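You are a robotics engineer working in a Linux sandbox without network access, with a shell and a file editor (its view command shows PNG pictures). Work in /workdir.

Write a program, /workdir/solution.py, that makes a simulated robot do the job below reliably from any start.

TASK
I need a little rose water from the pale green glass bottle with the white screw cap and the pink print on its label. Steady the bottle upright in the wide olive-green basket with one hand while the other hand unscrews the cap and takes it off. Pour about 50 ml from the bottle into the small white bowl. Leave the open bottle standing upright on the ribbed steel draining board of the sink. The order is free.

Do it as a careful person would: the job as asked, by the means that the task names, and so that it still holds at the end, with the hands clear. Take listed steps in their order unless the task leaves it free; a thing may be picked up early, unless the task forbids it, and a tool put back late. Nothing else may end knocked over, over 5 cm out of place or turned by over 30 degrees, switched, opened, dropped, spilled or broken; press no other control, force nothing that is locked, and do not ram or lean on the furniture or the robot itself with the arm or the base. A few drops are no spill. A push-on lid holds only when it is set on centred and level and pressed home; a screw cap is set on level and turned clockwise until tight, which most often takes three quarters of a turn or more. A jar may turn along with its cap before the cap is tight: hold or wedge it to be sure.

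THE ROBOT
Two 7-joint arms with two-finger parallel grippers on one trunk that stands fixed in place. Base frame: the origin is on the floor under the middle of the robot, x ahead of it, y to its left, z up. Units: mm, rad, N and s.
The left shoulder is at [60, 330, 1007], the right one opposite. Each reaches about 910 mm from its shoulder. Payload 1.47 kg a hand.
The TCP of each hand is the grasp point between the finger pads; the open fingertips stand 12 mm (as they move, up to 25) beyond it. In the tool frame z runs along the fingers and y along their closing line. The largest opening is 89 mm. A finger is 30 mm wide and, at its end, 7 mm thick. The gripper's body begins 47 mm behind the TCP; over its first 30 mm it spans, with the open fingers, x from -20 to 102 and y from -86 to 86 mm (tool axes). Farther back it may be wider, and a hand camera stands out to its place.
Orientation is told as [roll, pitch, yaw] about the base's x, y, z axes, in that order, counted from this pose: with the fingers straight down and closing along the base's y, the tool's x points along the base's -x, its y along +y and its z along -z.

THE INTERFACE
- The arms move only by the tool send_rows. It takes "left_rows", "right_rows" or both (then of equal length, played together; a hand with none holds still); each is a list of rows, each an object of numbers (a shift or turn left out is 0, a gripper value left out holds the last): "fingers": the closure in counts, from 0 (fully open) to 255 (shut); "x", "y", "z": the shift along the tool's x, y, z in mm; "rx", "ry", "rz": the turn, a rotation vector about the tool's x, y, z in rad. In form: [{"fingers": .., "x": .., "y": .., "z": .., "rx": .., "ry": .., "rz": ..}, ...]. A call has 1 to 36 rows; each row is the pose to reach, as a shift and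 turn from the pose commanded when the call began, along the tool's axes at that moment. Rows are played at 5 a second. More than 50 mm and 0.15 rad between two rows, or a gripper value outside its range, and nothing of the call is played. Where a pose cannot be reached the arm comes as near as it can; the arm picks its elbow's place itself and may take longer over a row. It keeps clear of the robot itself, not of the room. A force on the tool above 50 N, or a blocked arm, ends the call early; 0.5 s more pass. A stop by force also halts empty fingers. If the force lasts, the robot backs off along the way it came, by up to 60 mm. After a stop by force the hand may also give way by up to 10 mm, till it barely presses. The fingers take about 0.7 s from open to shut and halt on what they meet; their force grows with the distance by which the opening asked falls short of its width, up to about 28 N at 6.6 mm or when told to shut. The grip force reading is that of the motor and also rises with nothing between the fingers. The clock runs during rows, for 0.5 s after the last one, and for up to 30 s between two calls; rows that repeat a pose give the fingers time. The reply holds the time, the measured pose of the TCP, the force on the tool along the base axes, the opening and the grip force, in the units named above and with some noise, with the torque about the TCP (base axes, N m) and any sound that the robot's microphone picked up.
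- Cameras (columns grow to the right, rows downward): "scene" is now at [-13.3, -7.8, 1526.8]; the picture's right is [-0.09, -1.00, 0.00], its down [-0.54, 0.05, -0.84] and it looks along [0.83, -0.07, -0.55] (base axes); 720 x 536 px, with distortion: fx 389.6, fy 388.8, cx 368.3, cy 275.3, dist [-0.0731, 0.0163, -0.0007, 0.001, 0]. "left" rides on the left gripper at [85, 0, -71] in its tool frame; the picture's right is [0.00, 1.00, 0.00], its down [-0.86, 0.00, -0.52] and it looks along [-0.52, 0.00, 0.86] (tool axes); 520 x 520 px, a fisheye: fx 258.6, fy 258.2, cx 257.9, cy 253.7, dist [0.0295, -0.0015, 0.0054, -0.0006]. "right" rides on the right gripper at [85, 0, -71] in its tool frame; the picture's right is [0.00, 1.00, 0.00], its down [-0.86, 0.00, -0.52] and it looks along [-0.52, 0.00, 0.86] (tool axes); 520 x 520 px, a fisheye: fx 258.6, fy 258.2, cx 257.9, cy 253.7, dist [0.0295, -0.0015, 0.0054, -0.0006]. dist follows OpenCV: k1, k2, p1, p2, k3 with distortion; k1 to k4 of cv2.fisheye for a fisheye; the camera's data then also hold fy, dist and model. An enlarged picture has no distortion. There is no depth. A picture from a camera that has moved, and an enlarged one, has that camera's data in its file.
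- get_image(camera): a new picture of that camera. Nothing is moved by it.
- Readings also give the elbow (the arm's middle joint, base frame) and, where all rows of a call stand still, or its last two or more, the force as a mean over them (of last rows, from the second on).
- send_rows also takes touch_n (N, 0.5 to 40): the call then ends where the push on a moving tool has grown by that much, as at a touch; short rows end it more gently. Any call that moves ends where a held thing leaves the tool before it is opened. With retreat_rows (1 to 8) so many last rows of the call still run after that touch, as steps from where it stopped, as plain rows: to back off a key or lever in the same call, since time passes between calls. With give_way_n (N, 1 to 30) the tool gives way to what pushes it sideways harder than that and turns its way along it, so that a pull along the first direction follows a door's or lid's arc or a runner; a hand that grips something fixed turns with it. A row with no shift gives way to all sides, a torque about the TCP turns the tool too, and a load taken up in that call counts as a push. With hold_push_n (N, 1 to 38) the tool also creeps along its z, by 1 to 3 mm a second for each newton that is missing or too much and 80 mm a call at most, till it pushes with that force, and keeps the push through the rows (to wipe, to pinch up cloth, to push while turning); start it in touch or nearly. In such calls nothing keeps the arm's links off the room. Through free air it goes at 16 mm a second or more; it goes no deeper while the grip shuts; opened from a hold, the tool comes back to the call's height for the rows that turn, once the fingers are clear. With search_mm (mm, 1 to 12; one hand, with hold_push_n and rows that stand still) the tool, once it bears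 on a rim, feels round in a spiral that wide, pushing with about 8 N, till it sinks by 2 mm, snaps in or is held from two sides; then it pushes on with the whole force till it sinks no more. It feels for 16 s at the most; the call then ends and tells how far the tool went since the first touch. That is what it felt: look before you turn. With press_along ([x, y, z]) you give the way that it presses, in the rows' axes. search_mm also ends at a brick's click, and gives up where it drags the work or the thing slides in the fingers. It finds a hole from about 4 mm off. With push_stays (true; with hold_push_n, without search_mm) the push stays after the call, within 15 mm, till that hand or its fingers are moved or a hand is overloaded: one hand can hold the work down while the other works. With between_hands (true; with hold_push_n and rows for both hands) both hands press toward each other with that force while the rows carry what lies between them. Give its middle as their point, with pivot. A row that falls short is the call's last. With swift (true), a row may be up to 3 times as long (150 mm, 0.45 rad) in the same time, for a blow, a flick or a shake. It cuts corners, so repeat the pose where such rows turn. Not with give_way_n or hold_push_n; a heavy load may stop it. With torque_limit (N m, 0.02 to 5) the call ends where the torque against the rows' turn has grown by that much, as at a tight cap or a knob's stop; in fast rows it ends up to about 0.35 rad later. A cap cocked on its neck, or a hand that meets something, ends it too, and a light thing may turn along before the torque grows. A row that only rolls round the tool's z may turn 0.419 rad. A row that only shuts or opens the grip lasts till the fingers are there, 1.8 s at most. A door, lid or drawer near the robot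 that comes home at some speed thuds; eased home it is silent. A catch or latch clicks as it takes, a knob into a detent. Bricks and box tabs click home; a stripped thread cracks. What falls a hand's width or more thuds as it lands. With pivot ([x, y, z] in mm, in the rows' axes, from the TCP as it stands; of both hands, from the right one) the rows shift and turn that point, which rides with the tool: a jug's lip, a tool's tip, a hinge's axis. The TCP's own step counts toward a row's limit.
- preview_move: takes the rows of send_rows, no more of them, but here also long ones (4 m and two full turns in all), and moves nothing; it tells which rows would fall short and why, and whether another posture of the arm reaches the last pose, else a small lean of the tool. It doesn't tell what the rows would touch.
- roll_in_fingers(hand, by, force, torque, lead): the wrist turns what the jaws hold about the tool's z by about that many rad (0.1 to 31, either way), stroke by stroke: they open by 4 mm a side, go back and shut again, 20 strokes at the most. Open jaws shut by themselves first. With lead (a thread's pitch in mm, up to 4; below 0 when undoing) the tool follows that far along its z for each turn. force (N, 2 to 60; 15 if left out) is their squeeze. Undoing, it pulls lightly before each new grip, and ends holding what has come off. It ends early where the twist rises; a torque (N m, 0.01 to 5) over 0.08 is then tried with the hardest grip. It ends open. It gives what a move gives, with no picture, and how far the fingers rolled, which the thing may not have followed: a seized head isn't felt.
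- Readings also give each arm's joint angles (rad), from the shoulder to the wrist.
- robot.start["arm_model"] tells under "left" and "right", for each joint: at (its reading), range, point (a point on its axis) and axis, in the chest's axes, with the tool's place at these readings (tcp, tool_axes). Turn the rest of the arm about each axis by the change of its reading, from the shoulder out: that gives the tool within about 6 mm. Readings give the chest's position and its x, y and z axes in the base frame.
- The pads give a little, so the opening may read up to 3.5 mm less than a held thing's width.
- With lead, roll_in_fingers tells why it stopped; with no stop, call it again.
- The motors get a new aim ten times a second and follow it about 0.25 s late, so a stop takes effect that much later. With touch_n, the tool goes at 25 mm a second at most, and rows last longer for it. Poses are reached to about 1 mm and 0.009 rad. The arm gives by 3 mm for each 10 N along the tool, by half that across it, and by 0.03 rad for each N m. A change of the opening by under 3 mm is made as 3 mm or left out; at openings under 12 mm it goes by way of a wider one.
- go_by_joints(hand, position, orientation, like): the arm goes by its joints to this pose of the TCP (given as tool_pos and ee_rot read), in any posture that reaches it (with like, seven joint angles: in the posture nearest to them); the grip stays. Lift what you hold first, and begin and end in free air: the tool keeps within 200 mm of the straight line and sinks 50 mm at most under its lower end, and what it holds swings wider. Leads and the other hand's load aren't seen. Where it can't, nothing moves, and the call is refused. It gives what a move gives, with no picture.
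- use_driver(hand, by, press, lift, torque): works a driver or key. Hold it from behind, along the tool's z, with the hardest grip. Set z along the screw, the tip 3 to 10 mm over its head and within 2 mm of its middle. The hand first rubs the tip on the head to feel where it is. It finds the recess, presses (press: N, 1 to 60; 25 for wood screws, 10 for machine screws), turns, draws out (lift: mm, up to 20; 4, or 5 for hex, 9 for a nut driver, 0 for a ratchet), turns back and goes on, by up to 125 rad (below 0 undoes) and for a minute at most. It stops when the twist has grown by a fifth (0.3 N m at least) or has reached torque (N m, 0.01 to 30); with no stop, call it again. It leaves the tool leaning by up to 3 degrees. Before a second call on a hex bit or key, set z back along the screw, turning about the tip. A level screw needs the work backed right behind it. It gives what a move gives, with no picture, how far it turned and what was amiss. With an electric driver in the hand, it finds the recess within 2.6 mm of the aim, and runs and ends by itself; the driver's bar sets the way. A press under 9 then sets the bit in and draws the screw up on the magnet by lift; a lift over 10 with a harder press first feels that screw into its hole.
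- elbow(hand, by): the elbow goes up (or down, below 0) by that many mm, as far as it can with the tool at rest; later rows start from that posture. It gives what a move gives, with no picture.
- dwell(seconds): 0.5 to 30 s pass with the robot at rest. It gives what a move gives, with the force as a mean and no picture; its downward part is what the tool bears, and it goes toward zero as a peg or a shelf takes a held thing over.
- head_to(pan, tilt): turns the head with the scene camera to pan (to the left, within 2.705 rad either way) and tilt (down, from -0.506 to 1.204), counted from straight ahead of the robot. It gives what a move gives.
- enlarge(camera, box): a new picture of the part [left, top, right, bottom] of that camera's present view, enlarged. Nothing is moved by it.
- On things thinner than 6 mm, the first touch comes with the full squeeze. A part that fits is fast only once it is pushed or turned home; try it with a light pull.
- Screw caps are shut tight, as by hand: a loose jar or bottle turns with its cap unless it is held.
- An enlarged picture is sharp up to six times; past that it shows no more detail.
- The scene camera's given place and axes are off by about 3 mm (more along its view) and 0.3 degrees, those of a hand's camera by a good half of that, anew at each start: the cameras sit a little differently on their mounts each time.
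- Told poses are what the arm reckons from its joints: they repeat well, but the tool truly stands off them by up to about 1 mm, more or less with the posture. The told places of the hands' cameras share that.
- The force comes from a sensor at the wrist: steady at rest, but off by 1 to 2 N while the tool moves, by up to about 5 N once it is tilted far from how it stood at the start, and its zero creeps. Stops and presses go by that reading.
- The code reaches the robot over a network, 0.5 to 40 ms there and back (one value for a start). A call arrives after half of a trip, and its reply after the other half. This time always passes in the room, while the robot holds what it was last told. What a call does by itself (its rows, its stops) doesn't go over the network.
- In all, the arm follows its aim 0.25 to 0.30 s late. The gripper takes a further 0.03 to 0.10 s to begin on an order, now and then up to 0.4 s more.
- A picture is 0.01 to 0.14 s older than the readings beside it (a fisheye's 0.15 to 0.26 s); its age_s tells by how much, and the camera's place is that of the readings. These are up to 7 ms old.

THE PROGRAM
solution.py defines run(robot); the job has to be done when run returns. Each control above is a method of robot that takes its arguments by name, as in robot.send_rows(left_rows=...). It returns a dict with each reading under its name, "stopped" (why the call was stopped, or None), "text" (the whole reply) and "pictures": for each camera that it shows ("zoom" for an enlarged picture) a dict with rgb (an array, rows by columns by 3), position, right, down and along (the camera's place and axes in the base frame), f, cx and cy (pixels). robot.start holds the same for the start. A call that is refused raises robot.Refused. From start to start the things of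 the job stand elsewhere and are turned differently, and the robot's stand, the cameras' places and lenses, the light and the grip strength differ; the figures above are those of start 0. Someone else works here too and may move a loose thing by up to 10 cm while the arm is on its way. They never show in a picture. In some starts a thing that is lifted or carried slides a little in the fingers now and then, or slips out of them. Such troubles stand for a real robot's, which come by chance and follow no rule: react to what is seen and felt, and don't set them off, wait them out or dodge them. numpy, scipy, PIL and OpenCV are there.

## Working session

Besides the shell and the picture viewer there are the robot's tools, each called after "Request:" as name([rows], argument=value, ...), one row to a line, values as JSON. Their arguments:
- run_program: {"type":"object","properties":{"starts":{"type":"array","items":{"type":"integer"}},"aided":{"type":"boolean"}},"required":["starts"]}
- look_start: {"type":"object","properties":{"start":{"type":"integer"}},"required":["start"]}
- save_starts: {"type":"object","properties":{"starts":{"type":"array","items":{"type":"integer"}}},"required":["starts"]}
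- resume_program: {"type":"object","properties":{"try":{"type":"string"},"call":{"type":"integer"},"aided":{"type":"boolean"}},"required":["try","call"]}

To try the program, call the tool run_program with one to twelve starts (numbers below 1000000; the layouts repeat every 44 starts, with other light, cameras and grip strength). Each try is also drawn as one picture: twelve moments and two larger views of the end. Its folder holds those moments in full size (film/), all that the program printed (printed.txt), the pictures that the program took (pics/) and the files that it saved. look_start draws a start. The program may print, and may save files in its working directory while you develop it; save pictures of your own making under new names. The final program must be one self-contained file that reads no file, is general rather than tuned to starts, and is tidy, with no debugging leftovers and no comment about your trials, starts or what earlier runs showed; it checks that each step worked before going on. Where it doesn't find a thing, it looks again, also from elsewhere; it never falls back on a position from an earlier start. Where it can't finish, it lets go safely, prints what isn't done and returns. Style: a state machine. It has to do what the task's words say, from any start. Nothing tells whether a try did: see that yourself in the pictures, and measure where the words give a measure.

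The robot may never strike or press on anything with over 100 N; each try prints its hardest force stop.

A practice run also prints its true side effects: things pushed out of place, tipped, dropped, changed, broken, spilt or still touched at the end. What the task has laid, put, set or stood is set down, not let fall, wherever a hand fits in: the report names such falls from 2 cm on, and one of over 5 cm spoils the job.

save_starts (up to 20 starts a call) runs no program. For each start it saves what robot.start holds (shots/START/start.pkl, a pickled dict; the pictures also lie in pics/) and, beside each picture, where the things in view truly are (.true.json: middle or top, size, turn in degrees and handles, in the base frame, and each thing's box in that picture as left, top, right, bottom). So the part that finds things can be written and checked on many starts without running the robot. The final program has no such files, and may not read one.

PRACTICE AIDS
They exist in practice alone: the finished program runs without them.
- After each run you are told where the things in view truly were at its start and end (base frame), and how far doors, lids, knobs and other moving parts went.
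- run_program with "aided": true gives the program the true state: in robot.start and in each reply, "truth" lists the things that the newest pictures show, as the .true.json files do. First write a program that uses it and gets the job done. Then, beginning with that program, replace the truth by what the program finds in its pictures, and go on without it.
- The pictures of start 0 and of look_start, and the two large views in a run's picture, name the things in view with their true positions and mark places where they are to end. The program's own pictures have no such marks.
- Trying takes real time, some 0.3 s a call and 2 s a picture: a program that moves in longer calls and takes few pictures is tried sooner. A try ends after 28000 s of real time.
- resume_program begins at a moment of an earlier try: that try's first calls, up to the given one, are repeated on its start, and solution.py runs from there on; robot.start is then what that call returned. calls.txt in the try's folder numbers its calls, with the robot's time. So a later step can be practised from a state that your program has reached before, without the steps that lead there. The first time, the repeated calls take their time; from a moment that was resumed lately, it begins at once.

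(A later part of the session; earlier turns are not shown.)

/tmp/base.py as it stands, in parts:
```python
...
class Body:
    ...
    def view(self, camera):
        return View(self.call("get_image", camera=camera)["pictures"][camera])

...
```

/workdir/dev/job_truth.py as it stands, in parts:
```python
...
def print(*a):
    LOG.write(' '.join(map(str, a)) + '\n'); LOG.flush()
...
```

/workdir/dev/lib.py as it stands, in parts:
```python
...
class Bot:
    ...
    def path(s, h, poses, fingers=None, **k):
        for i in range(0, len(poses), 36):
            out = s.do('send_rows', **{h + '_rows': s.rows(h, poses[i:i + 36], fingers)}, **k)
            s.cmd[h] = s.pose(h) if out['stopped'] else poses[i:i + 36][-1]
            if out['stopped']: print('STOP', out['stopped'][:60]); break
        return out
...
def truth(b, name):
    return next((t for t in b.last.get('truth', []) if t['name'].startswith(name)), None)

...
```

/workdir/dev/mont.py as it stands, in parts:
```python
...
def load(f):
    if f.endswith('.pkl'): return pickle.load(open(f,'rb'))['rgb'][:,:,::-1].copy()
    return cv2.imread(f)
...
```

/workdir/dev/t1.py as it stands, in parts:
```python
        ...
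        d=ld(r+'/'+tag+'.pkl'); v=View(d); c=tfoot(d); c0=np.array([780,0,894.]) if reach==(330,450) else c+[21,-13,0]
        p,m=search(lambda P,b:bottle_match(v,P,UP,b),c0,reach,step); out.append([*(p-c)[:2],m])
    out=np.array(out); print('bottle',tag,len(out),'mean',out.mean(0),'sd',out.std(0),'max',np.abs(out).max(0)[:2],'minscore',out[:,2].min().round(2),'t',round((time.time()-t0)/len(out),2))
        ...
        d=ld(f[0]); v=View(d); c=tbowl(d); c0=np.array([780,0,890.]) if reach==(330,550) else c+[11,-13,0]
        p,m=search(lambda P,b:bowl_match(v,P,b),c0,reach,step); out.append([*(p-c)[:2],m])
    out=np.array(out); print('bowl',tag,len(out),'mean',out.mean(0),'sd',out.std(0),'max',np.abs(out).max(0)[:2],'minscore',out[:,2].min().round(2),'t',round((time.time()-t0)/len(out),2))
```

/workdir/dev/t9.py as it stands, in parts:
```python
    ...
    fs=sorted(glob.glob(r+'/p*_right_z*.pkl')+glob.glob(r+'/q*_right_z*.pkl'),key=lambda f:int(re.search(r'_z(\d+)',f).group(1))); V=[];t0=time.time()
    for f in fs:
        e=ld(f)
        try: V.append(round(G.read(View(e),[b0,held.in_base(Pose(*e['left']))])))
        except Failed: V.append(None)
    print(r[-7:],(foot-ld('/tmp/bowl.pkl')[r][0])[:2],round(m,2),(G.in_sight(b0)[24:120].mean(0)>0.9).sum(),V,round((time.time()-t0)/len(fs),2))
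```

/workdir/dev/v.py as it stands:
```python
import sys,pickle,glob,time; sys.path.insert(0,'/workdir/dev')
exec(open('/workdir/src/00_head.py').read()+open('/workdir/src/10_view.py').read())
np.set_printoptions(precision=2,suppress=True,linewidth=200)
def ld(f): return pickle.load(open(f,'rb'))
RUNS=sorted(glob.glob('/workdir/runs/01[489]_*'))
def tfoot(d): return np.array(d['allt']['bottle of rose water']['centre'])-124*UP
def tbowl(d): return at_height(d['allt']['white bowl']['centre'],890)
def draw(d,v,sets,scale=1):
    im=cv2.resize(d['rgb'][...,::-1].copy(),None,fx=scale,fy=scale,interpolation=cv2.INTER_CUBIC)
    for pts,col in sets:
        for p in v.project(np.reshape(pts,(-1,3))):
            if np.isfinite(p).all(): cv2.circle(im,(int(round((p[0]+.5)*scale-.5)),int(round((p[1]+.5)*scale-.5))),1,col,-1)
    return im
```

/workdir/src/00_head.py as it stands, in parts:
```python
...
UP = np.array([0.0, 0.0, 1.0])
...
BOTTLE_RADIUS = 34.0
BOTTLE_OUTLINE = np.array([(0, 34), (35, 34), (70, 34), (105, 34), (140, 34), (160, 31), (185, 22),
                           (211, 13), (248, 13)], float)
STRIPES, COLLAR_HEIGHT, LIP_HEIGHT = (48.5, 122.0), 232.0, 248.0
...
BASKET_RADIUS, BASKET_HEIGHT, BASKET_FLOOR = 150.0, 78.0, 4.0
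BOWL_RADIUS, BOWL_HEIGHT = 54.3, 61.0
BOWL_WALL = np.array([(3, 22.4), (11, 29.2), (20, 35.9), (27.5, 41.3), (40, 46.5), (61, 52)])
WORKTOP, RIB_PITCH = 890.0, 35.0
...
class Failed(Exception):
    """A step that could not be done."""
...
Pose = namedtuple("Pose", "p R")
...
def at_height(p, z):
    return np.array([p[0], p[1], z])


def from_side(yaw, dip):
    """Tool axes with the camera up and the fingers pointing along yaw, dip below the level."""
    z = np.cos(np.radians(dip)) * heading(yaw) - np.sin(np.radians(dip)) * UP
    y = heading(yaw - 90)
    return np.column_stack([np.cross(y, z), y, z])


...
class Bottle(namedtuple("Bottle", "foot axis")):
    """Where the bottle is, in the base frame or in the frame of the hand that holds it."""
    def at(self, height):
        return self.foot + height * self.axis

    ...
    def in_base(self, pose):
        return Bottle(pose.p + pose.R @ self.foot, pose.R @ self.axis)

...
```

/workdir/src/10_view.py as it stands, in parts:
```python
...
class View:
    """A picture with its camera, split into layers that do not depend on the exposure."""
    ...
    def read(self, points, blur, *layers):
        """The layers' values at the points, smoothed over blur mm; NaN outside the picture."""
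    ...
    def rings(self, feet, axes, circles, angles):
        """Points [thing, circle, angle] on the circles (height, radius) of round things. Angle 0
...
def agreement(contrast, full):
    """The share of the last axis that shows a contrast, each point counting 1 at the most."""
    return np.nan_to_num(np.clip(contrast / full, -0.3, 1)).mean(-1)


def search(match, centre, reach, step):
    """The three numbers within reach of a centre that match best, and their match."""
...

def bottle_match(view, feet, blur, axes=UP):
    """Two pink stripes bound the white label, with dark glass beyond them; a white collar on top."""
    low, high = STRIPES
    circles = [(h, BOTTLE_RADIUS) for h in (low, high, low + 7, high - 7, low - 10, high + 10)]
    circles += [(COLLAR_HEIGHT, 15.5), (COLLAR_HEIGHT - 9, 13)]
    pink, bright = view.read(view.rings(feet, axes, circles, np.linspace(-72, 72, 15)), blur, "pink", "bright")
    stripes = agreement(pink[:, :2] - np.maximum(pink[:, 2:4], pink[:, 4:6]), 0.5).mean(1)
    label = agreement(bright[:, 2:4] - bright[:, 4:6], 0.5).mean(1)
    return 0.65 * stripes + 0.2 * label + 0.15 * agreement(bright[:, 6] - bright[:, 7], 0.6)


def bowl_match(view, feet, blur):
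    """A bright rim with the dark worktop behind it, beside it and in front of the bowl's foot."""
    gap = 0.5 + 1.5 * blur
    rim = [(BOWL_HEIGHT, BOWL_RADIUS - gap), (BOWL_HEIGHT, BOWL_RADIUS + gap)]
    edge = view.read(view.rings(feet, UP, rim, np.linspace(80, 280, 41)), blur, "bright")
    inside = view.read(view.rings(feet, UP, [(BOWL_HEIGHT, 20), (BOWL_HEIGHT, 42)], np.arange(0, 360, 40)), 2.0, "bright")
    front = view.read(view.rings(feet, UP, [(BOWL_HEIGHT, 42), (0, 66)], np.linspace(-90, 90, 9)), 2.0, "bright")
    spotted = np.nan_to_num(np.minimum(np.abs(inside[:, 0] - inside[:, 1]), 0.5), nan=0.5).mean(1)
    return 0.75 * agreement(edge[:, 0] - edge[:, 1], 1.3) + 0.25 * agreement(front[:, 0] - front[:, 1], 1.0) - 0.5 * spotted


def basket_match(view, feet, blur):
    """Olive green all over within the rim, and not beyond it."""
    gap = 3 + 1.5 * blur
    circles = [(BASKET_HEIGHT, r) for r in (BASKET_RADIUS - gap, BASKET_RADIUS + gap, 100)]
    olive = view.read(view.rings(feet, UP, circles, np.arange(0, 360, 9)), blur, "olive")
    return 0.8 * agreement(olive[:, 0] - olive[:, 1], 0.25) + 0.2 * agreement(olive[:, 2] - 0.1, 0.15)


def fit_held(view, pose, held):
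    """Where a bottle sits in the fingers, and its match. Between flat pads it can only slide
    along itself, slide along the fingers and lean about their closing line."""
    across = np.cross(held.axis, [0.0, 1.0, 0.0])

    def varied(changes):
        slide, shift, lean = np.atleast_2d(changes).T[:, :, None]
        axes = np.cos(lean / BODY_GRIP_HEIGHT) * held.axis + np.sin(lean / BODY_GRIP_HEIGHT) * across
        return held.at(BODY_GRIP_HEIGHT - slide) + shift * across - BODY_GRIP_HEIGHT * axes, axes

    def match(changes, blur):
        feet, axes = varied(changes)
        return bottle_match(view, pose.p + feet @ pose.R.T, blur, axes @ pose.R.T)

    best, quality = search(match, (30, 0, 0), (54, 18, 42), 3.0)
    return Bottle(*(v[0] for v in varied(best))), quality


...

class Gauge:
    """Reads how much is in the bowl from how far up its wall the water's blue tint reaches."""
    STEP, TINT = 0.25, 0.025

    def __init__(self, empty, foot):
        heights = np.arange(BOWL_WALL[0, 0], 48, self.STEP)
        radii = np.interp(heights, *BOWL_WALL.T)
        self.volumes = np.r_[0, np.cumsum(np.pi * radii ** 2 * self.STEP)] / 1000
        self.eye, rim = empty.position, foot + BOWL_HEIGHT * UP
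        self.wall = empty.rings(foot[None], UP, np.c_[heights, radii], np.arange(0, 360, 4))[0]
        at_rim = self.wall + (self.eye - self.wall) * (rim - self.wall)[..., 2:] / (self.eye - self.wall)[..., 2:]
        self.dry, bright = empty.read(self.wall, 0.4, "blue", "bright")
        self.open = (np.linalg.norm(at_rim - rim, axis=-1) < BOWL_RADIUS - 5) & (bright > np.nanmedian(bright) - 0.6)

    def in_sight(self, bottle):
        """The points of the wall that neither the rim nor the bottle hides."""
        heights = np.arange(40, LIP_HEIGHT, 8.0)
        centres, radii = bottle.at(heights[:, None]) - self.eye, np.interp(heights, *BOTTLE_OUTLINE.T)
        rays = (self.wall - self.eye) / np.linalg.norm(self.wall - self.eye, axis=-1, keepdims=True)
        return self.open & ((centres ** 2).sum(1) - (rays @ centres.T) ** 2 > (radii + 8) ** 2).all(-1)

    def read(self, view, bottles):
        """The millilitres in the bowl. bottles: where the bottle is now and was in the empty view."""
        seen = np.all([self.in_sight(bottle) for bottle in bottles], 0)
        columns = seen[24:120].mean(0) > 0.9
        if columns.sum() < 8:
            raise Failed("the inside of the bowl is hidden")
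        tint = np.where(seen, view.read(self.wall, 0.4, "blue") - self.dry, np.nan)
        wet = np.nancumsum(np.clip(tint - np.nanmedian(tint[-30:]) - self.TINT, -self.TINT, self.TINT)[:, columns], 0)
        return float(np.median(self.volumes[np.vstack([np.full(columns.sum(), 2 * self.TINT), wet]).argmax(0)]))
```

View /tmp/m1.png

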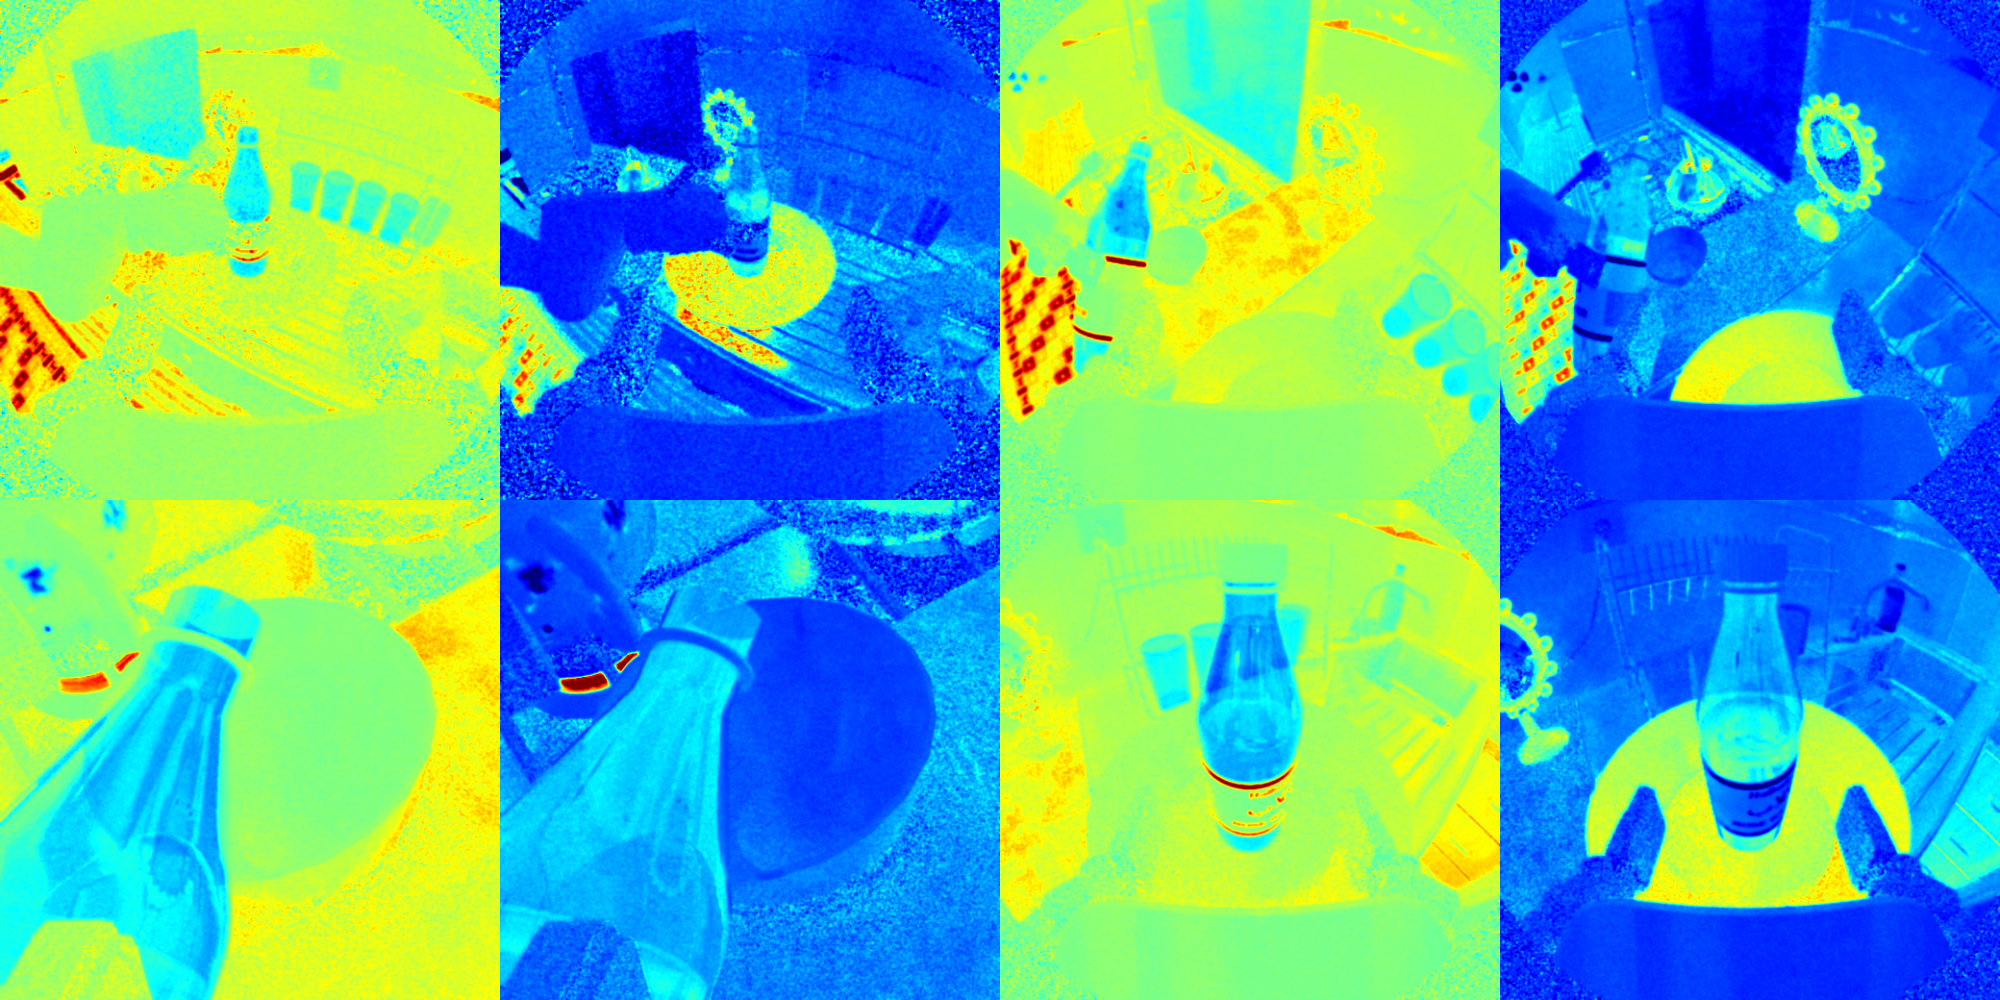

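```bash
cd /workdir; python3 - <<'EOF'
s=open('src/10_view.py').read()
a=s.index('def bottle_match('); b=s.index('def bowl_match(')
s=s[:a]+'''def bottle_match(view, feet, blur, axes=UP):
    """Two pink stripes bound the label; green glass tapers from there to a white collar."""
    low, high = STRIPES
    circles = [(h, BOTTLE_RADIUS) for h in (low, high, low + 7, high - 7, low - 10, high + 10)]
    circles += [(COLLAR_HEIGHT, 15.5), (COLLAR_HEIGHT - 10, 13)]
    pink = view.read(view.rings(feet, axes, circles, np.linspace(-72, 72, 11)), blur, "pink")
    stripes = agreement(pink[:, :2] - np.maximum(pink[:, 2:4], pink[:, 4:6]), 0.5).mean(1)
    glass = agreement(pink[:, [2, 3, 6]] - pink[:, [4, 5, 7]], 0.2)
    heights = np.linspace(150, 222, 7)
    radii, gap = np.interp(heights, *BOTTLE_OUTLINE.T), 2.5 + blur
    circles = np.vstack([np.c_[heights, radii + gap], np.c_[heights, radii - gap]])
    sides = view.read(view.rings(feet, axes, circles, [-90, 90]), max(blur, 1.0), "pink")
    outline = agreement(sides[:, :7] - sides[:, 7:], 0.2).mean(1)
    return 0.4 * stripes + glass @ [0.05, 0.05, 0.15] + 0.35 * outline


'''+s[b:]
s=s.replace('''0.8 * agreement(olive[:, 0] - olive[:, 1], 0.25) + 0.2 * agreement(olive[:, 2] - 0.1, 0.15)''','''0.8 * agreement(olive[:, 0] - olive[:, 1], 0.15) + 0.2 * agreement(olive[:, 2] - 0.1, 0.1)''').replace('''np.arange(0, 360, 9)), blur, "olive")''','''np.arange(0, 360, 9)), max(blur, 1.5), "olive")''')
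open('src/10_view.py','w').write(s)
EOF
cd dev; sed -i 's/search(lambda P,b:bottle_match(v,P,UP,b),c0,reach,step)/search(lambda P,b:bottle_match(v,P,b),c0,[*np.broadcast_to(reach,2),0],step)/; s/search(lambda P,b:bowl_match(v,P,b),c0,reach,step)/search(lambda P,b:bowl_match(v,P,b),c0,[*np.broadcast_to(reach,2),0],step)/' t1.py; python3 t1.py; python3 t9.py bh | grep -v '^ *\[' ; cat > t11.py <<'EOF'
from v import *
import re
from functools import partial
for r in RUNS[4:]:
    d=ld(glob.glob(r+'/e84_right_z*.pkl')[0]); ref=View(d); R=from_side(0,14); held=Bottle(R.T@(-112*UP)+[0,0,3],R.T@UP)
    foot,m=search(partial(bowl_match,ref),tbowl(d),(15,15,0),3); G=Gauge(ref,foot); b0=held.in_base(Pose(*d['left']))
    for t in ('p999_0','q0','q1'):
        e=ld(glob.glob(r+'/%s_right_z*.pkl'%t)[0]); seen=G.in_sight(b0)&G.in_sight(held.in_base(Pose(*e['left']))); cols=seen[24:120].mean(0)>0.9
        tint=np.where(seen,View(e).read(G.wall,0.4,'blue')-G.dry,np.nan)[:,cols]
        if t!='q1' or r[-2:] in('11','t2','t9'): print(r[-7:],t,(1000*np.nanmedian(tint,1)[4::8]).round().astype(int))
EOF
python3 t11.py 2>/dev/null
```

```text
bottle a0_scene 16 mean [0.52 1.78 0.38] sd [4.99 3.14 0.06] max [15.    7.22] minscore 0.3 t 0.29
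bottle a0_right 16 mean [0.78 1.54 0.43] sd [2.97 2.85 0.07] max [6.67 6.3 ] minscore 0.3 t 0.28
bottle a0_scene_z2 16 mean [-1.53  0.58  0.84] sd [5.15 3.15 0.02] max [13.89  6.78] minscore 0.8 t 0.02
bottle b150_left 16 mean [2.12 0.08 0.51] sd [1.61 2.71 0.04] max [4.52 6.33] minscore 0.45 t 0.04
bottle b75_left 16 mean [1.17 0.14 0.53] sd [1.59 2.53 0.03] max [4.11 6.78] minscore 0.47 t 0.06
bottle g150_right 16 mean [0.43 1.49 0.47] sd [2.1  1.79 0.04] max [3.81 4.59] minscore 0.4 t 0.04
bottle g75_right 16 mean [-0.06  1.11  0.48] sd [1.83 1.63 0.03] max [4.33 4.33] minscore 0.4 t 0.05
bottle f1_left 16 mean [ 2.28 -0.06  0.42] sd [2.11 2.55 0.04] max [5.26 5.41] minscore 0.38 t 0.03
bottle h1_right 13 mean [0.83 1.32 0.37] sd [1.74 1.6  0.02] max [3.78 4.78] minscore 0.32 t 0.04
bottle c0_right 16 mean [-0.92  3.36  0.13] sd [4.8  4.16 0.02] max [18.11 10.33] minscore 0.08 t 0.02
bottle i0_scene 13 mean [1.11 0.55 0.35] sd [4.79 3.28 0.06] max [13.59  6.15] minscore 0.26 t 0.04
bowl a0_scene 16 mean [2.47 1.96 0.46] sd [5.77 3.77 0.05] max [21.07  8.59] minscore 0.37 t 0.16
bowl a0_scene_z3 16 mean [-2.58 -0.5   0.94] sd [5.82 3.87 0.03] max [15.44  9.  ] minscore 0.88 t 0.03
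bowl c0_right 16 mean [2.17 4.47 0.4 ] sd [3.48 3.38 0.08] max [ 7.44 11.22] minscore 0.19 t 0.03
bowl c3_right 16 mean [ -0.61 -11.26   0.38] sd [ 5.48 43.74  0.1 ] max [ 14.33 127.44] minscore 0.18 t 0.03
bowl e60_right 16 mean [0.51 3.11 0.37] sd [2.79 3.79 0.08] max [6.11 7.89] minscore 0.22 t 0.03
bowl e60_right_z* 16 mean [-0.85 -0.85  0.65] sd [2.65 3.54 0.13] max [7.   8.33] minscore 0.4 t 0.02
bowl e84_right_z* 12 mean [-0.69 -0.83  0.57] sd [1.96 2.63 0.07] max [5.67 6.33] minscore 0.46 t 0.02
bowl q0_right_z* 16 mean [-0.69 -0.6   0.56] sd [2.17 2.99 0.06] max [5.67 6.67] minscore 0.45 t 0.02
bowl a0_left 16 mean [-31.15  97.57   0.42] sd [ 86.71 131.57   0.08] max [215.41 284.52] minscore 0.23 t 0.17
bowl b150_left 16 mean [  0.51 -15.17   0.43] sd [23.68 31.73  0.16] max [78.56 90.56] minscore 0.18 t 0.03
basket a0_scene 16 mean [0.4  1.51 0.56] sd [5.58 3.2  0.04] max [14.44  6.67] minscore 0.49 t 0.05
basket a0_right 16 mean [-1.24 -2.35  0.52] sd [4.67 7.69 0.05] max [10.67 24.22] minscore 0.39 t 0.06
basket f0_right 16 mean [1.74 2.07 0.46] sd [1.97 1.75 0.02] max [4.41 5.67] minscore 0.41 t 0.02
basket f1_left 16 mean [ 3.65 -0.8   0.62] sd [3.52 2.91 0.04] max [8.04 6.78] minscore 0.52 t 0.02
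basket g150_right 16 mean [-2.35  0.57  0.52] sd [4.65 3.22 0.02] max [10.7   7.96] minscore 0.48 t 0.02
basket c0_scene 16 mean [0.06 3.11 0.23] sd [5.77 5.91 0.09] max [15.44 20.78] minscore 0.08 t 0.02
basket h0_scene 14 mean [1.15 1.43 0.6 ] sd [4.37 3.26 0.04] max [13.3   8.33] minscore 0.51 t 0.02
held f0_right 12 mean [ 0.72 -0.   -1.8   0.35  2.73  0.35] sd [2.71 0.69 1.8  0.25 2.2  0.03] max [5.15 1.4  4.62 0.88 8.53] minscore 0.31 t 0.19
held e60_right 12 mean [ 0.5  -0.04 -0.1   0.17  1.78  0.51] sd [2.45 0.48 2.12 0.33 0.44 0.05] max [4.92 0.88 4.18 0.53 2.9 ] minscore 0.43 t 0.19
held e84_right 12 mean [ 0.57 -0.11  0.42  0.23  2.61  0.35] sd [1.79 0.64 2.66 0.37 1.54 0.13] max [4.16 1.32 6.58 0.57 5.46] minscore 0.24 t 0.19
held q1_right 12 mean [ 0.27  0.08 -0.45  0.03  1.22  0.5 ] sd [2.11 0.59 1.42 0.35 0.65 0.06] max [5.13 0.84 2.55 0.67 2.05] minscore 0.42 t 0.17
held d2_right 12 mean [-0.29 -0.24 -2.49  2.28  3.68  0.15] sd [2.89 0.68 1.87 2.18 2.24 0.02] max [4.97 1.66 6.27 8.09 9.38] minscore 0.1 t 0.18
held c0_scene 12 mean [ 0.21 -0.17 -2.56  0.63  0.2   0.31] sd [1.96 0.46 5.43 0.43 0.78 0.04] max [3.68 1.33 9.45 1.45 1.53] minscore 0.26 t 0.18
held h0_scene 10 mean [-0.59  0.05  0.95  0.6   0.2   0.29] sd [2.86 0.55 5.83 0.58 0.84 0.04] max [ 5.05  0.98 11.51  2.02  2.22] minscore 0.23 t 0.17
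start10 p999_0 [ 33  34  38  41  43  43  45  47  52  72 106 127   0  -1  -1   1   5   2   2   0   0   0]
start10 q0 [40 40 40 40 40 42 42 46 53 66 91 18 -2 -2 -2  0 -1 -1  1  2 -2  0]
start11 p999_0 [32 32 31 33 37 42 47 55 59 72 80 10 -2  1  2  2  2  3  2  3  3  3]
start11 q0 [ 48  47  47  48  51  47  52  53  61  66  82 111  37   0   1   1  -1   0   2   0   2   2]
start11 q1 [35 33 24 18 24 21 25 31 32 41 63 85 40  2 13 17 19 21 17 14 13 10]
start12 p999_0 [57 44 46 44 51 47 65 62 -1 -2  0  6  1  0  5  4 -1  1  1  1  0  2]
start12 q0 [ 45  42  43  46  47  50  69  89 111   7   5   5  -2   2   3  -2   2   3  -2   2   2   0]
start13 p999_0 [46 50 50 47 47 46 47 52 54 61 81 87  5  4  5  3  3  2  1  2  1  4]
start13 q0 [49 49 47 41 46 42 43 47 51 56 66 97 52  5  2  3  0 -1 -1  0  0  2]
_start2 p999_0 [42 43 48 50 48 51 67 78 12  4  1  2  3  0  1  2  2  1  3  0  2  5]
_start2 q0 [ 47  40  40  46  47  50  59  73 111  15   3   4   0  -2  -2  -3  -1   1   0   0   2   2]
_start2 q1 [ 17  18  23  28  30  33  47  61  98  10 -11  -9  -1   0   8  10  11  12  12   8  10  13]
start28 p999_0 [51 45 54 58 60 61 62 69 83 85  9  5 -3 -4 -2 -3  0 -2 -6 -6 -4 -2]
start28 q0 [55 50 55 56 54 53 52 55 68 93 92  2  0  1 -1  2  0  0  0 -1  0 -1]
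_start3 p999_0 [47 50 48 44 51 48 52 54 57 66 76 97 45  1  3  1  1  2 -1  0 -2 -1]
_start3 q0 [ 42  53  49  48  51  51  47  48  52  64  79 113  62   4   4   2   1   1  -1  -1  -1  -2]
_start5 p999_0 [43 43 47 40 43 49 48 63 74 11  3  1  1  1  2  2 -1  1  1 -2 -1  1]
_start5 q0 [40 43 41 41 40 41 45 50 61 88 70 -1 -2 -1  2  0 -1  0  0  0 -1  0]
_start6 p999_0 [46 48 47 50 49 51 55 56 60 64  4  2  0 -2 -6 -7 -8 -6 -3 -3 -2  2]
_start6 q0 [ 44  45  45  50  48  50  50  55  59  74 106   5   0   1   0  -4  -1  -2  -1   0  -1   0]
_start7 p999_0 [47 50 45 45 41 33 40 50 66 55 38  6 -2  0  1  0 -2 -1 -1  3  3  1]
_start7 q0 [ 54  54  54  52  49  46  51  54  64  80 111  33   2   2   0   0   1   0  -2   0  -1  -2]
_start8 p999_0 [46 54 54 59 58 64 65 63 67 62  0  0 -4 -9 -5 -2 -3  0  1  4  4  3]
_start8 q0 [ 59  60  59  58  58  56  55  54  61  78 107  -1  -1  -1   0  -1  -1   0  -2  -1  -1  -2]
_start9 p999_0 [ 45  45  45  47  47  49  48  50  61  76  98 129   6   0   3   1  -1   1   1   1  -1   0]
_start9 q0 [ 47  49  49  52  49  47  45  51  60  70 106  28   1   2   2   1  -2  -1   0  -1   0   2]
_start9 q1 [24 32 28 27 28 29 35 39 51 55 92  9 -3 11 10 11 12 14 12 14 14 15]
```

```bash
cd /workdir; python3 - <<'EOF'
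import pickle,glob,collections,re
K=collections.Counter();ex={}
for r in glob.glob('runs/01[6-9]_*/H.pkl'):
    for e in pickle.load(open(r,'rb')):
        for k,v in e['r'].items():
            kk=re.sub(r'\d+','N',k); K[kk]+=1; ex.setdefault(kk,set()).add(re.sub(r'\d+','N',str(v))[:260])
for k,n in K.items():
    if not k.startswith(('left_','right_','chest')): print(n,repr(k),list(ex[k])[:4] if k!='stopped' else '')
EOF
cat dev/k5.py; cat runs/019_start5/calls.txt | sed -n '60,85p' | cut -c1-120
```

```text
1524 'stopped' 
946 'time_s' ['N.N']
946 'head pan, tilt' ['[N.N, N.N]', '[-N.N, N.N]']
376 'taken' ['']
202 'N.N times; it has an f, cx and cy of its own' ['']
195 "left joints allow a turn about the tool's z of" ['[N.N, -N.N]']
489 "right joints allow a turn about the tool's z of" ['[N.N, -N.N]']
61 'stopped in row N (right hand)' ['the force on the tool passed its limit at N N (the readings are from after the stop); the commanded pose is now the measured one', 'the held thing left the tool; the commanded pose is now the measured one', "the force on the tool changed by as much as was asked; the commanded pose now lies on the row's line, as far along as the tool got"]
12 'stopped in row N (left hand)' ["the force on the tool changed by as much as was asked; the commanded pose now lies on the row's line, as far along as the tool got"]
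2 'stops so far' ['N, the hardest at N N']
import sys; sys.path.insert(0,'dev'); sys.path.insert(0,'/tmp')
from lib import Arm, MODEL
from base import *
np.set_printoptions(precision=2, suppress=True, linewidth=200)
def K(ax,a):
    c,s=np.cos(a),np.sin(a); x,y,z=ax; C=1-c
    return np.array([[c+x*x*C,x*y*C-z*s,x*z*C+y*s],[y*x*C+z*s,c+y*y*C,y*z*C-x*s],[z*x*C-y*s,z*y*C+x*s,c+z*z*C]])
def fk(s,q):
    R=np.eye(3); t=np.zeros(3); P=np.zeros((7,3)); A=np.zeros((7,3))
    for i in range(7):
        Ri=K(s.ax[i],q[i]-s.at[i]); P[i]=R@s.pt[i]+t; A[i]=R@s.ax[i]
        t=R@(s.pt[i]-Ri@s.pt[i])+t; R=R@Ri
    return R@s.tcp+t,R@s.R,P,A
def rv(R):
    v=np.array([R[2,1]-R[1,2],R[0,2]-R[2,0],R[1,0]-R[0,1]])/2; n=np.linalg.norm(v)
    return v*(np.arctan2(n,(np.trace(R)-1)/2)/n) if n>1e-9 else v
def solve(a,q,pose,n=12):
    for k in range(n):
        pp,RR,P,A=fk(a,q); e=np.r_[(pose.p-pp)/300,rv(pose.R@RR.T)]
        D=pp-P; J=np.vstack([np.array([A[:,1]*D[:,2]-A[:,2]*D[:,1],A[:,2]*D[:,0]-A[:,0]*D[:,2],A[:,0]*D[:,1]-A[:,1]*D[:,0]])/300,A.T])
        if np.linalg.norm(e)<1e-3: return q,True,P,J
        d=J.T@np.linalg.solve(J@J.T+1e-4*np.eye(6),e)
        q=np.clip(q+d*min(1,0.25/np.abs(d).max()),a.rng[:,0],a.rng[:,1])
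    return q,False,P,J
def dense(st,step=20,sw=0.07):
    out=[st[0]]
    for a,b in zip(st,st[1:]):
        n=int(np.ceil(max(np.linalg.norm(b.p-a.p)/step,np.linalg.norm(rotvec(b.R@a.R.T))/sw,1)))
        out+=[blend(a,b,t) for t in np.arange(1,n+1)/n]
    return out
def run(a,like,path):
    q,ok,P,J=solve(a,np.array(like,float),path[0],60)
    if not ok: return None
    Q=[q];El=[];S=[];W=[]
    for pose in path:
        q,ok,P,J=solve(a,q,pose)
        if not ok: return None
        Q.append(q);El.append(P[2:4]);S.append(np.linalg.svd(J,compute_uv=False)[-1]);W.append(P[5])
    Q=np.array(Q);El=np.array(El)
    return dict(Q=Q,lim=min((Q-a.rng[:,0]).min(),(a.rng[:,1]-Q).min()),jump=np.abs(np.diff(Q,axis=0)).max(),sv=min(S),ey=El[:,:,1].min(),eY=El[:,:,1].max(),ez=El[:,:,2].min(),W=np.array(W))
def seeds(a,pose,n=150,rng=np.random.default_rng(0)):
    out=[]
    for i in range(n):
        q,ok,P,J=solve(a,rng.uniform(a.rng[:,0],a.rng[:,1])*0.8,pose,80)
        if ok and all(np.abs(q-o).max()>0.35 for o in out): out.append(q)
    return out
def cap_path(C,dip=30,half=30,off=0):
    mid=yaw_of(C-SHOULDER['right'])+off
    def cap(yaw,up=0):
        R=from_side(yaw,dip); return Pose(C+(CAP_GRIP_HEIGHT+up)*UP-CAP_GRIP_SHORT*R[:,2],R)
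    R=from_side(10,30); over=Pose(C+[20,-330,16]-9*R[:,2],R)
    return dense([shifted(cap(mid),120,20),shifted(cap(mid-half),70),cap(mid-half),cap(mid+half),cap(mid+half,45),shifted(over,0,230),over,shifted(over,40,230)])
if __name__=='__main__':
    a=Arm(MODEL,'right'); Cs=[np.array([x,y,894.]) for x in (680,760,830) for y in (-130,10)]
    path=cap_path(np.array([760,-60,894.])); res=[]
    for q in seeds(a,path[0],250):
        r=run(a,q,path)
        if r is None or r['ey']<-560: continue
        rs=[run(a,q,cap_path(C)) for C in Cs]; good=[x for x in rs if x]
        if good: print(q,len(good),{k:round(float(f(x[k] for x in good)),2) for k,f in (('lim',min),('jump',max),('sv',min),('ey',min),('ez',min))})
60 86.1 s send_rows
61 89.9 s send_rows
62 93.9 s send_rows
63 93.9 s get_image
64 94.0 s enlarge
65 97.3 s send_rows
66 97.4 s get_image
67 97.4 s get_image
68 97.5 s enlarge
69 98.5 s dwell
70 99.5 s dwell
71 100.9 s send_rows
72 100.9 s enlarge
73 102.0 s dwell
74 102.0 s enlarge
75 103.1 s dwell
76 103.1 s enlarge
77 104.1 s dwell
78 104.2 s enlarge
79 105.2 s dwell
80 105.3 s enlarge
81 106.3 s dwell
82 106.3 s enlarge
83 106.4 s get_image
84 107.8 s send_rows
85 108.8 s dwell
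```

```bash
cd /workdir/dev; cat > t12.py <<'EOF'
from v import *
from functools import partial
def false(kind,tag,truth,z,reach,step,far):
    out=[]
    for r in RUNS[4:]:
        f=glob.glob(r+'/'+tag+'.pkl')
        if not f: continue
        d=ld(f[0]); v=View(d); c=truth(d); c0=at_height(c,z) if reach<300 else np.array([780,0,z])
        m=lambda P,b:np.where(np.hypot(*(P-c)[:,:2].T)>far,kind(v,P,b),-1)
        out.append(search(m,c0,(reach,reach,0),step)[1])
    print(kind.__name__,tag,'false max %.2f mean %.2f'%(max(out),np.mean(out)))
for t,reach in (('a0_scene',450),('a0_right',450),('b150_left',130),('b75_left',130),('g150_right',130),('a0_scene_z2',130),('h1_right',130)): false(bottle_match,t,tfoot,894.,reach,5,25)
for t,reach in (('a0_scene',450),('a0_scene_z3',130),('e60_right',130),('e60_right_z*',100),('c0_right',130)): false(bowl_match,t,tbowl,890.,reach,6,25)
for t,reach in (('a0_scene',450),('f0_right',130),('f1_left',130)): false(basket_match,t,lambda d:np.array(d['allt'].get('herb basket',d['allt']['bottle of rose water'])['centre']),890.,reach,10,40)
R=from_side(0,14); held=Bottle(R.T@(-112*UP)+[0,0,3],R.T@UP)
for t,h in (('f1_left','rightp'),('g75_right','left'),('i0_scene','left'),('a0_right','left')):
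    print('empty hand',t,np.round([fit_held(View(d),Pose(*d[h]),held)[1] for r in RUNS[4:] for f in glob.glob(r+'/'+t+'.pkl') for d in [ld(f)]],2))
EOF
python3 t12.py
```

```text
bottle_match a0_scene false max 0.21 mean 0.15
bottle_match a0_right false max 0.21 mean 0.16
bottle_match b150_left false max 0.22 mean 0.18
bottle_match b75_left false max 0.32 mean 0.27
bottle_match g150_right false max 0.26 mean 0.22
bottle_match a0_scene_z2 false max 0.28 mean 0.16
bottle_match h1_right false max 0.20 mean 0.15
bowl_match a0_scene false max 0.36 mean 0.33
bowl_match a0_scene_z3 false max 0.30 mean 0.27
bowl_match e60_right false max 0.24 mean 0.16
bowl_match e60_right_z* false max 0.23 mean 0.14
bowl_match c0_right false max 0.26 mean 0.20
basket_match a0_scene false max 0.37 mean 0.32
basket_match f0_right false max 0.32 mean 0.29
basket_match f1_left false max 0.38 mean 0.36
empty hand f1_left [0.09 0.1  0.09 0.11 0.1  0.09 0.09 0.09 0.08 0.09 0.09 0.08]
empty hand g75_right [0.02 0.   0.01 0.02 0.02 0.01 0.01 0.02 0.01 0.01 0.01 0.01]
empty hand i0_scene [0.05 0.05 0.08 0.06 0.07 0.06 0.05 0.06 0.05 0.05]
empty hand a0_right [0. 0. 0. 0. 0. 0. 0. 0. 0. 0. 0. 0.]
```

```bash
cd /workdir; python3 - <<'EOF'
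s=open('src/10_view.py').read()
a=s.index('class Gauge:')
s=s[:a]+'''class Gauge:
    """Reads how much the bowl holds from where the water's blue tint ends on its wall."""
    STEP, BAND, LEAST_TINT, MENISCUS = 0.25, 12, 0.022, 0.9

    def __init__(self, empty, foot, bottle):
        heights = np.arange(BOWL_WALL[0, 0], 50, self.STEP)
        radii = np.interp(heights, *BOWL_WALL.T)
        slices = np.pi * radii ** 2 * self.STEP * (heights > BOWL_FLOOR) / 1000
        self.volumes = np.interp(heights - self.MENISCUS, heights, np.cumsum(slices))
        self.wall = empty.rings(foot[None], UP, np.c_[heights, radii], np.arange(0, 360, 4))[0]
        self.dry, bright = empty.read(self.wall, 0.5, "blue", "bright")
        self.eye, rim = empty.position, foot + BOWL_HEIGHT * UP
        rays = self.eye - self.wall
        at_rim = self.wall + rays * (rim - self.wall)[..., 2:] / rays[..., 2:]
        self.in_sight = ((np.linalg.norm(at_rim - rim, axis=-1) < BOWL_RADIUS - 5)
                         & (bright > np.nanmedian(bright) - 0.6) & self.clear_of(bottle))

    def clear_of(self, bottle):
        """The points of the wall that the bottle does not hide."""
        heights = np.arange(40, LIP_HEIGHT + 1, 8.0)
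        centres, radii = bottle.at(heights[:, None]) - self.eye, np.interp(heights, *BOTTLE_OUTLINE.T)
        rays = (self.wall - self.eye) / np.linalg.norm(self.wall - self.eye, axis=-1, keepdims=True)
        return ((centres ** 2).sum(1) - (rays @ centres.T) ** 2 > (radii + 7) ** 2).all(-1)

    def read(self, view, bottle):
        """The millilitres in the bowl."""
        seen = self.in_sight & self.clear_of(bottle)
        columns = seen[(self.volumes > 20) & (self.volumes < 80)].all(0)
        if columns.sum() < 6:
            raise Failed("the inside of the bowl is hidden")
        tint = np.where(seen, view.read(self.wall, 0.5, "blue") - self.dry, np.nan)[:, columns]
        bands = np.lib.stride_tricks.sliding_window_view(tint, self.BAND, axis=0).mean(-1)
        edges = np.nan_to_num(bands[:-self.BAND] - bands[self.BAND:])
        levels = self.volumes[edges.argmax(0) + self.BAND]
        return float(np.median(np.where(edges.max(0) > self.LEAST_TINT, levels, 0)))
'''
s=s.replace('search(match, (30, 0, 0), (54, 18, 42), 3.0)','search(match, (48, 0, 0), (72, 18, 42), 3.0)')
open('src/10_view.py','w').write(s)
s=open('src/00_head.py').read()
s=s.replace('BOWL_RADIUS, BOWL_HEIGHT = 54.3, 61.0','BOWL_RADIUS, BOWL_HEIGHT, BOWL_FLOOR = 54.3, 61.0, 3.0').replace('np.array([(3, 22.4),','np.array([(-2, 17.5), (3, 22.4),')
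open('src/00_head.py','w').write(s)
s=open('dev/t9.py').read()
s=s.replace("G=Gauge(ref,foot); b0=held.in_base(Pose(*d['left']))","b0=held.in_base(Pose(*d['left'])); G=Gauge(ref,foot,b0)").replace("[b0,held.in_base(Pose(*e['left']))]","held.in_base(Pose(*e['left']))").replace("(G.in_sight(b0)[24:120].mean(0)>0.9).sum()","G.in_sight[(G.volumes>20)&(G.volumes<80)].all(0).sum()").replace("    for f in fs:\n        e=","    for f in glob.glob(r+'/e60_right_z*')+fs:\n        e=")
open('dev/t9.py','w').write(s)
EOF
cd dev; python3 t9.py g; cat > t13.py <<'EOF'
from v import *
import re,os
from functools import partial
for r in RUNS[:4]:
    fs=sorted(glob.glob(r+'/p*_right_z*.pkl')+glob.glob(r+'/q*_right_z*.pkl'),key=lambda f:int(re.search(r'_z(\d+)',f).group(1)))
    k=max(0,len(fs)-15); d=ld(fs[k]); ref=View(d); R=from_side(0,14); held=Bottle(R.T@(-112*UP)+[0,0,3],R.T@UP)
    foot,m=search(partial(bowl_match,ref),tbowl(d),(15,15,0),3); G=Gauge(ref,foot,held.in_base(Pose(*d['left'])))
    out=[]
    for f in fs[k+1:]:
        e=ld(f)
        try: out.append((os.path.basename(f)[:3],round(G.read(View(e),held.in_base(Pose(*e['left']))))))
        except Failed: out.append(None)
    print(r[-7:],out)
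EOF
python3 t13.py
```

```text
start10 [ 0.33 -0.1 ] 0.55 25 [0, 0, 3, 18, 27, 28, 33, 35, 37, 39, 39, 41, 62, 71, 75, 70, 69] 0.01
start11 [ 0.23 -0.33] 0.68 24 [0, 5, 36, 51, 68, 80, 81] 0.01
start12 [0.33 0.  ] 0.54 25 [0, 0, 6, 18, 19, 29, 34, 37, 36, 38, 39, 39, 48, 49] 0.01
start13 [ 0.1  -0.23] 0.59 23 [0, 0, 21, 46, 64, 75, 82, 82] 0.01
_start2 [-0.23  0.43] 0.71 21 [0, 0, 4, 19, 28, 28, 31, 33, 38, 38, 40, 40, 41, 50, 51] 0.01
start28 [ 0.33 -0.1 ] 0.46 22 [0, 36, 11, 26, 37, 42, 45, 47, 55, 53, 57, 64, 63] 0.01
_start3 [0.1  0.33] 0.67 21 [0, 13, 34, 48, 64, 75, 80, 82, 82] 0.01
_start5 [-0.1  0. ] 0.53 22 [0, 0, 17, 33, 39, 48, 50, 63, 63] 0.01
_start6 [ 0.1 -0.2] 0.5 27 [0, 0, 16, 30, 38, 42, 47, 50, 51, 55, 56, 57, 68, 68] 0.01
_start7 [ 0.23 -0.33] 0.56 27 [0, 0, 14, 31, 43, 45, 62, 68, 70, 70] 0.01
_start8 [ 0.33 -0.8 ] 0.55 29 [0, 0, 10, 32, 38, 46, 51, 55, 54, 66, 66] 0.01
_start9 [ 0.47 -0.23] 0.53 20 [0, 0, 5, 15, 19, 26, 28, 32, 33, 33, 33, 46, 58, 68, 75, 70, 69] 0.01
_start4 [('p92', 29), ('p93', 53), ('q0_', 49), ('q1_', 49)]
_start1 [('p80', 0), ('p81', 0), ('p82', 0), ('p83', 0), ('p84', 0), ('p85', 0), ('p86', 0), ('p87', 0), ('p88', 0), ('p89', 0), ('p90', 8), ('p91', 21), ('q0_', 33), ('q1_', 33)]
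start19 [('p88', 0), ('p89', 0), ('p90', 0), ('p91', 24), ('p92', 35), ('q0_', 43), ('q1_', 42)]
start25 [('p84', 0), ('p85', 0), ('p86', 0), ('p87', 0), ('p88', 0), ('p89', 0), ('p90', 0), ('p91', 0), ('p92', 20), ('p93', 34), ('q0_', 46), ('q1_', 46)]
```

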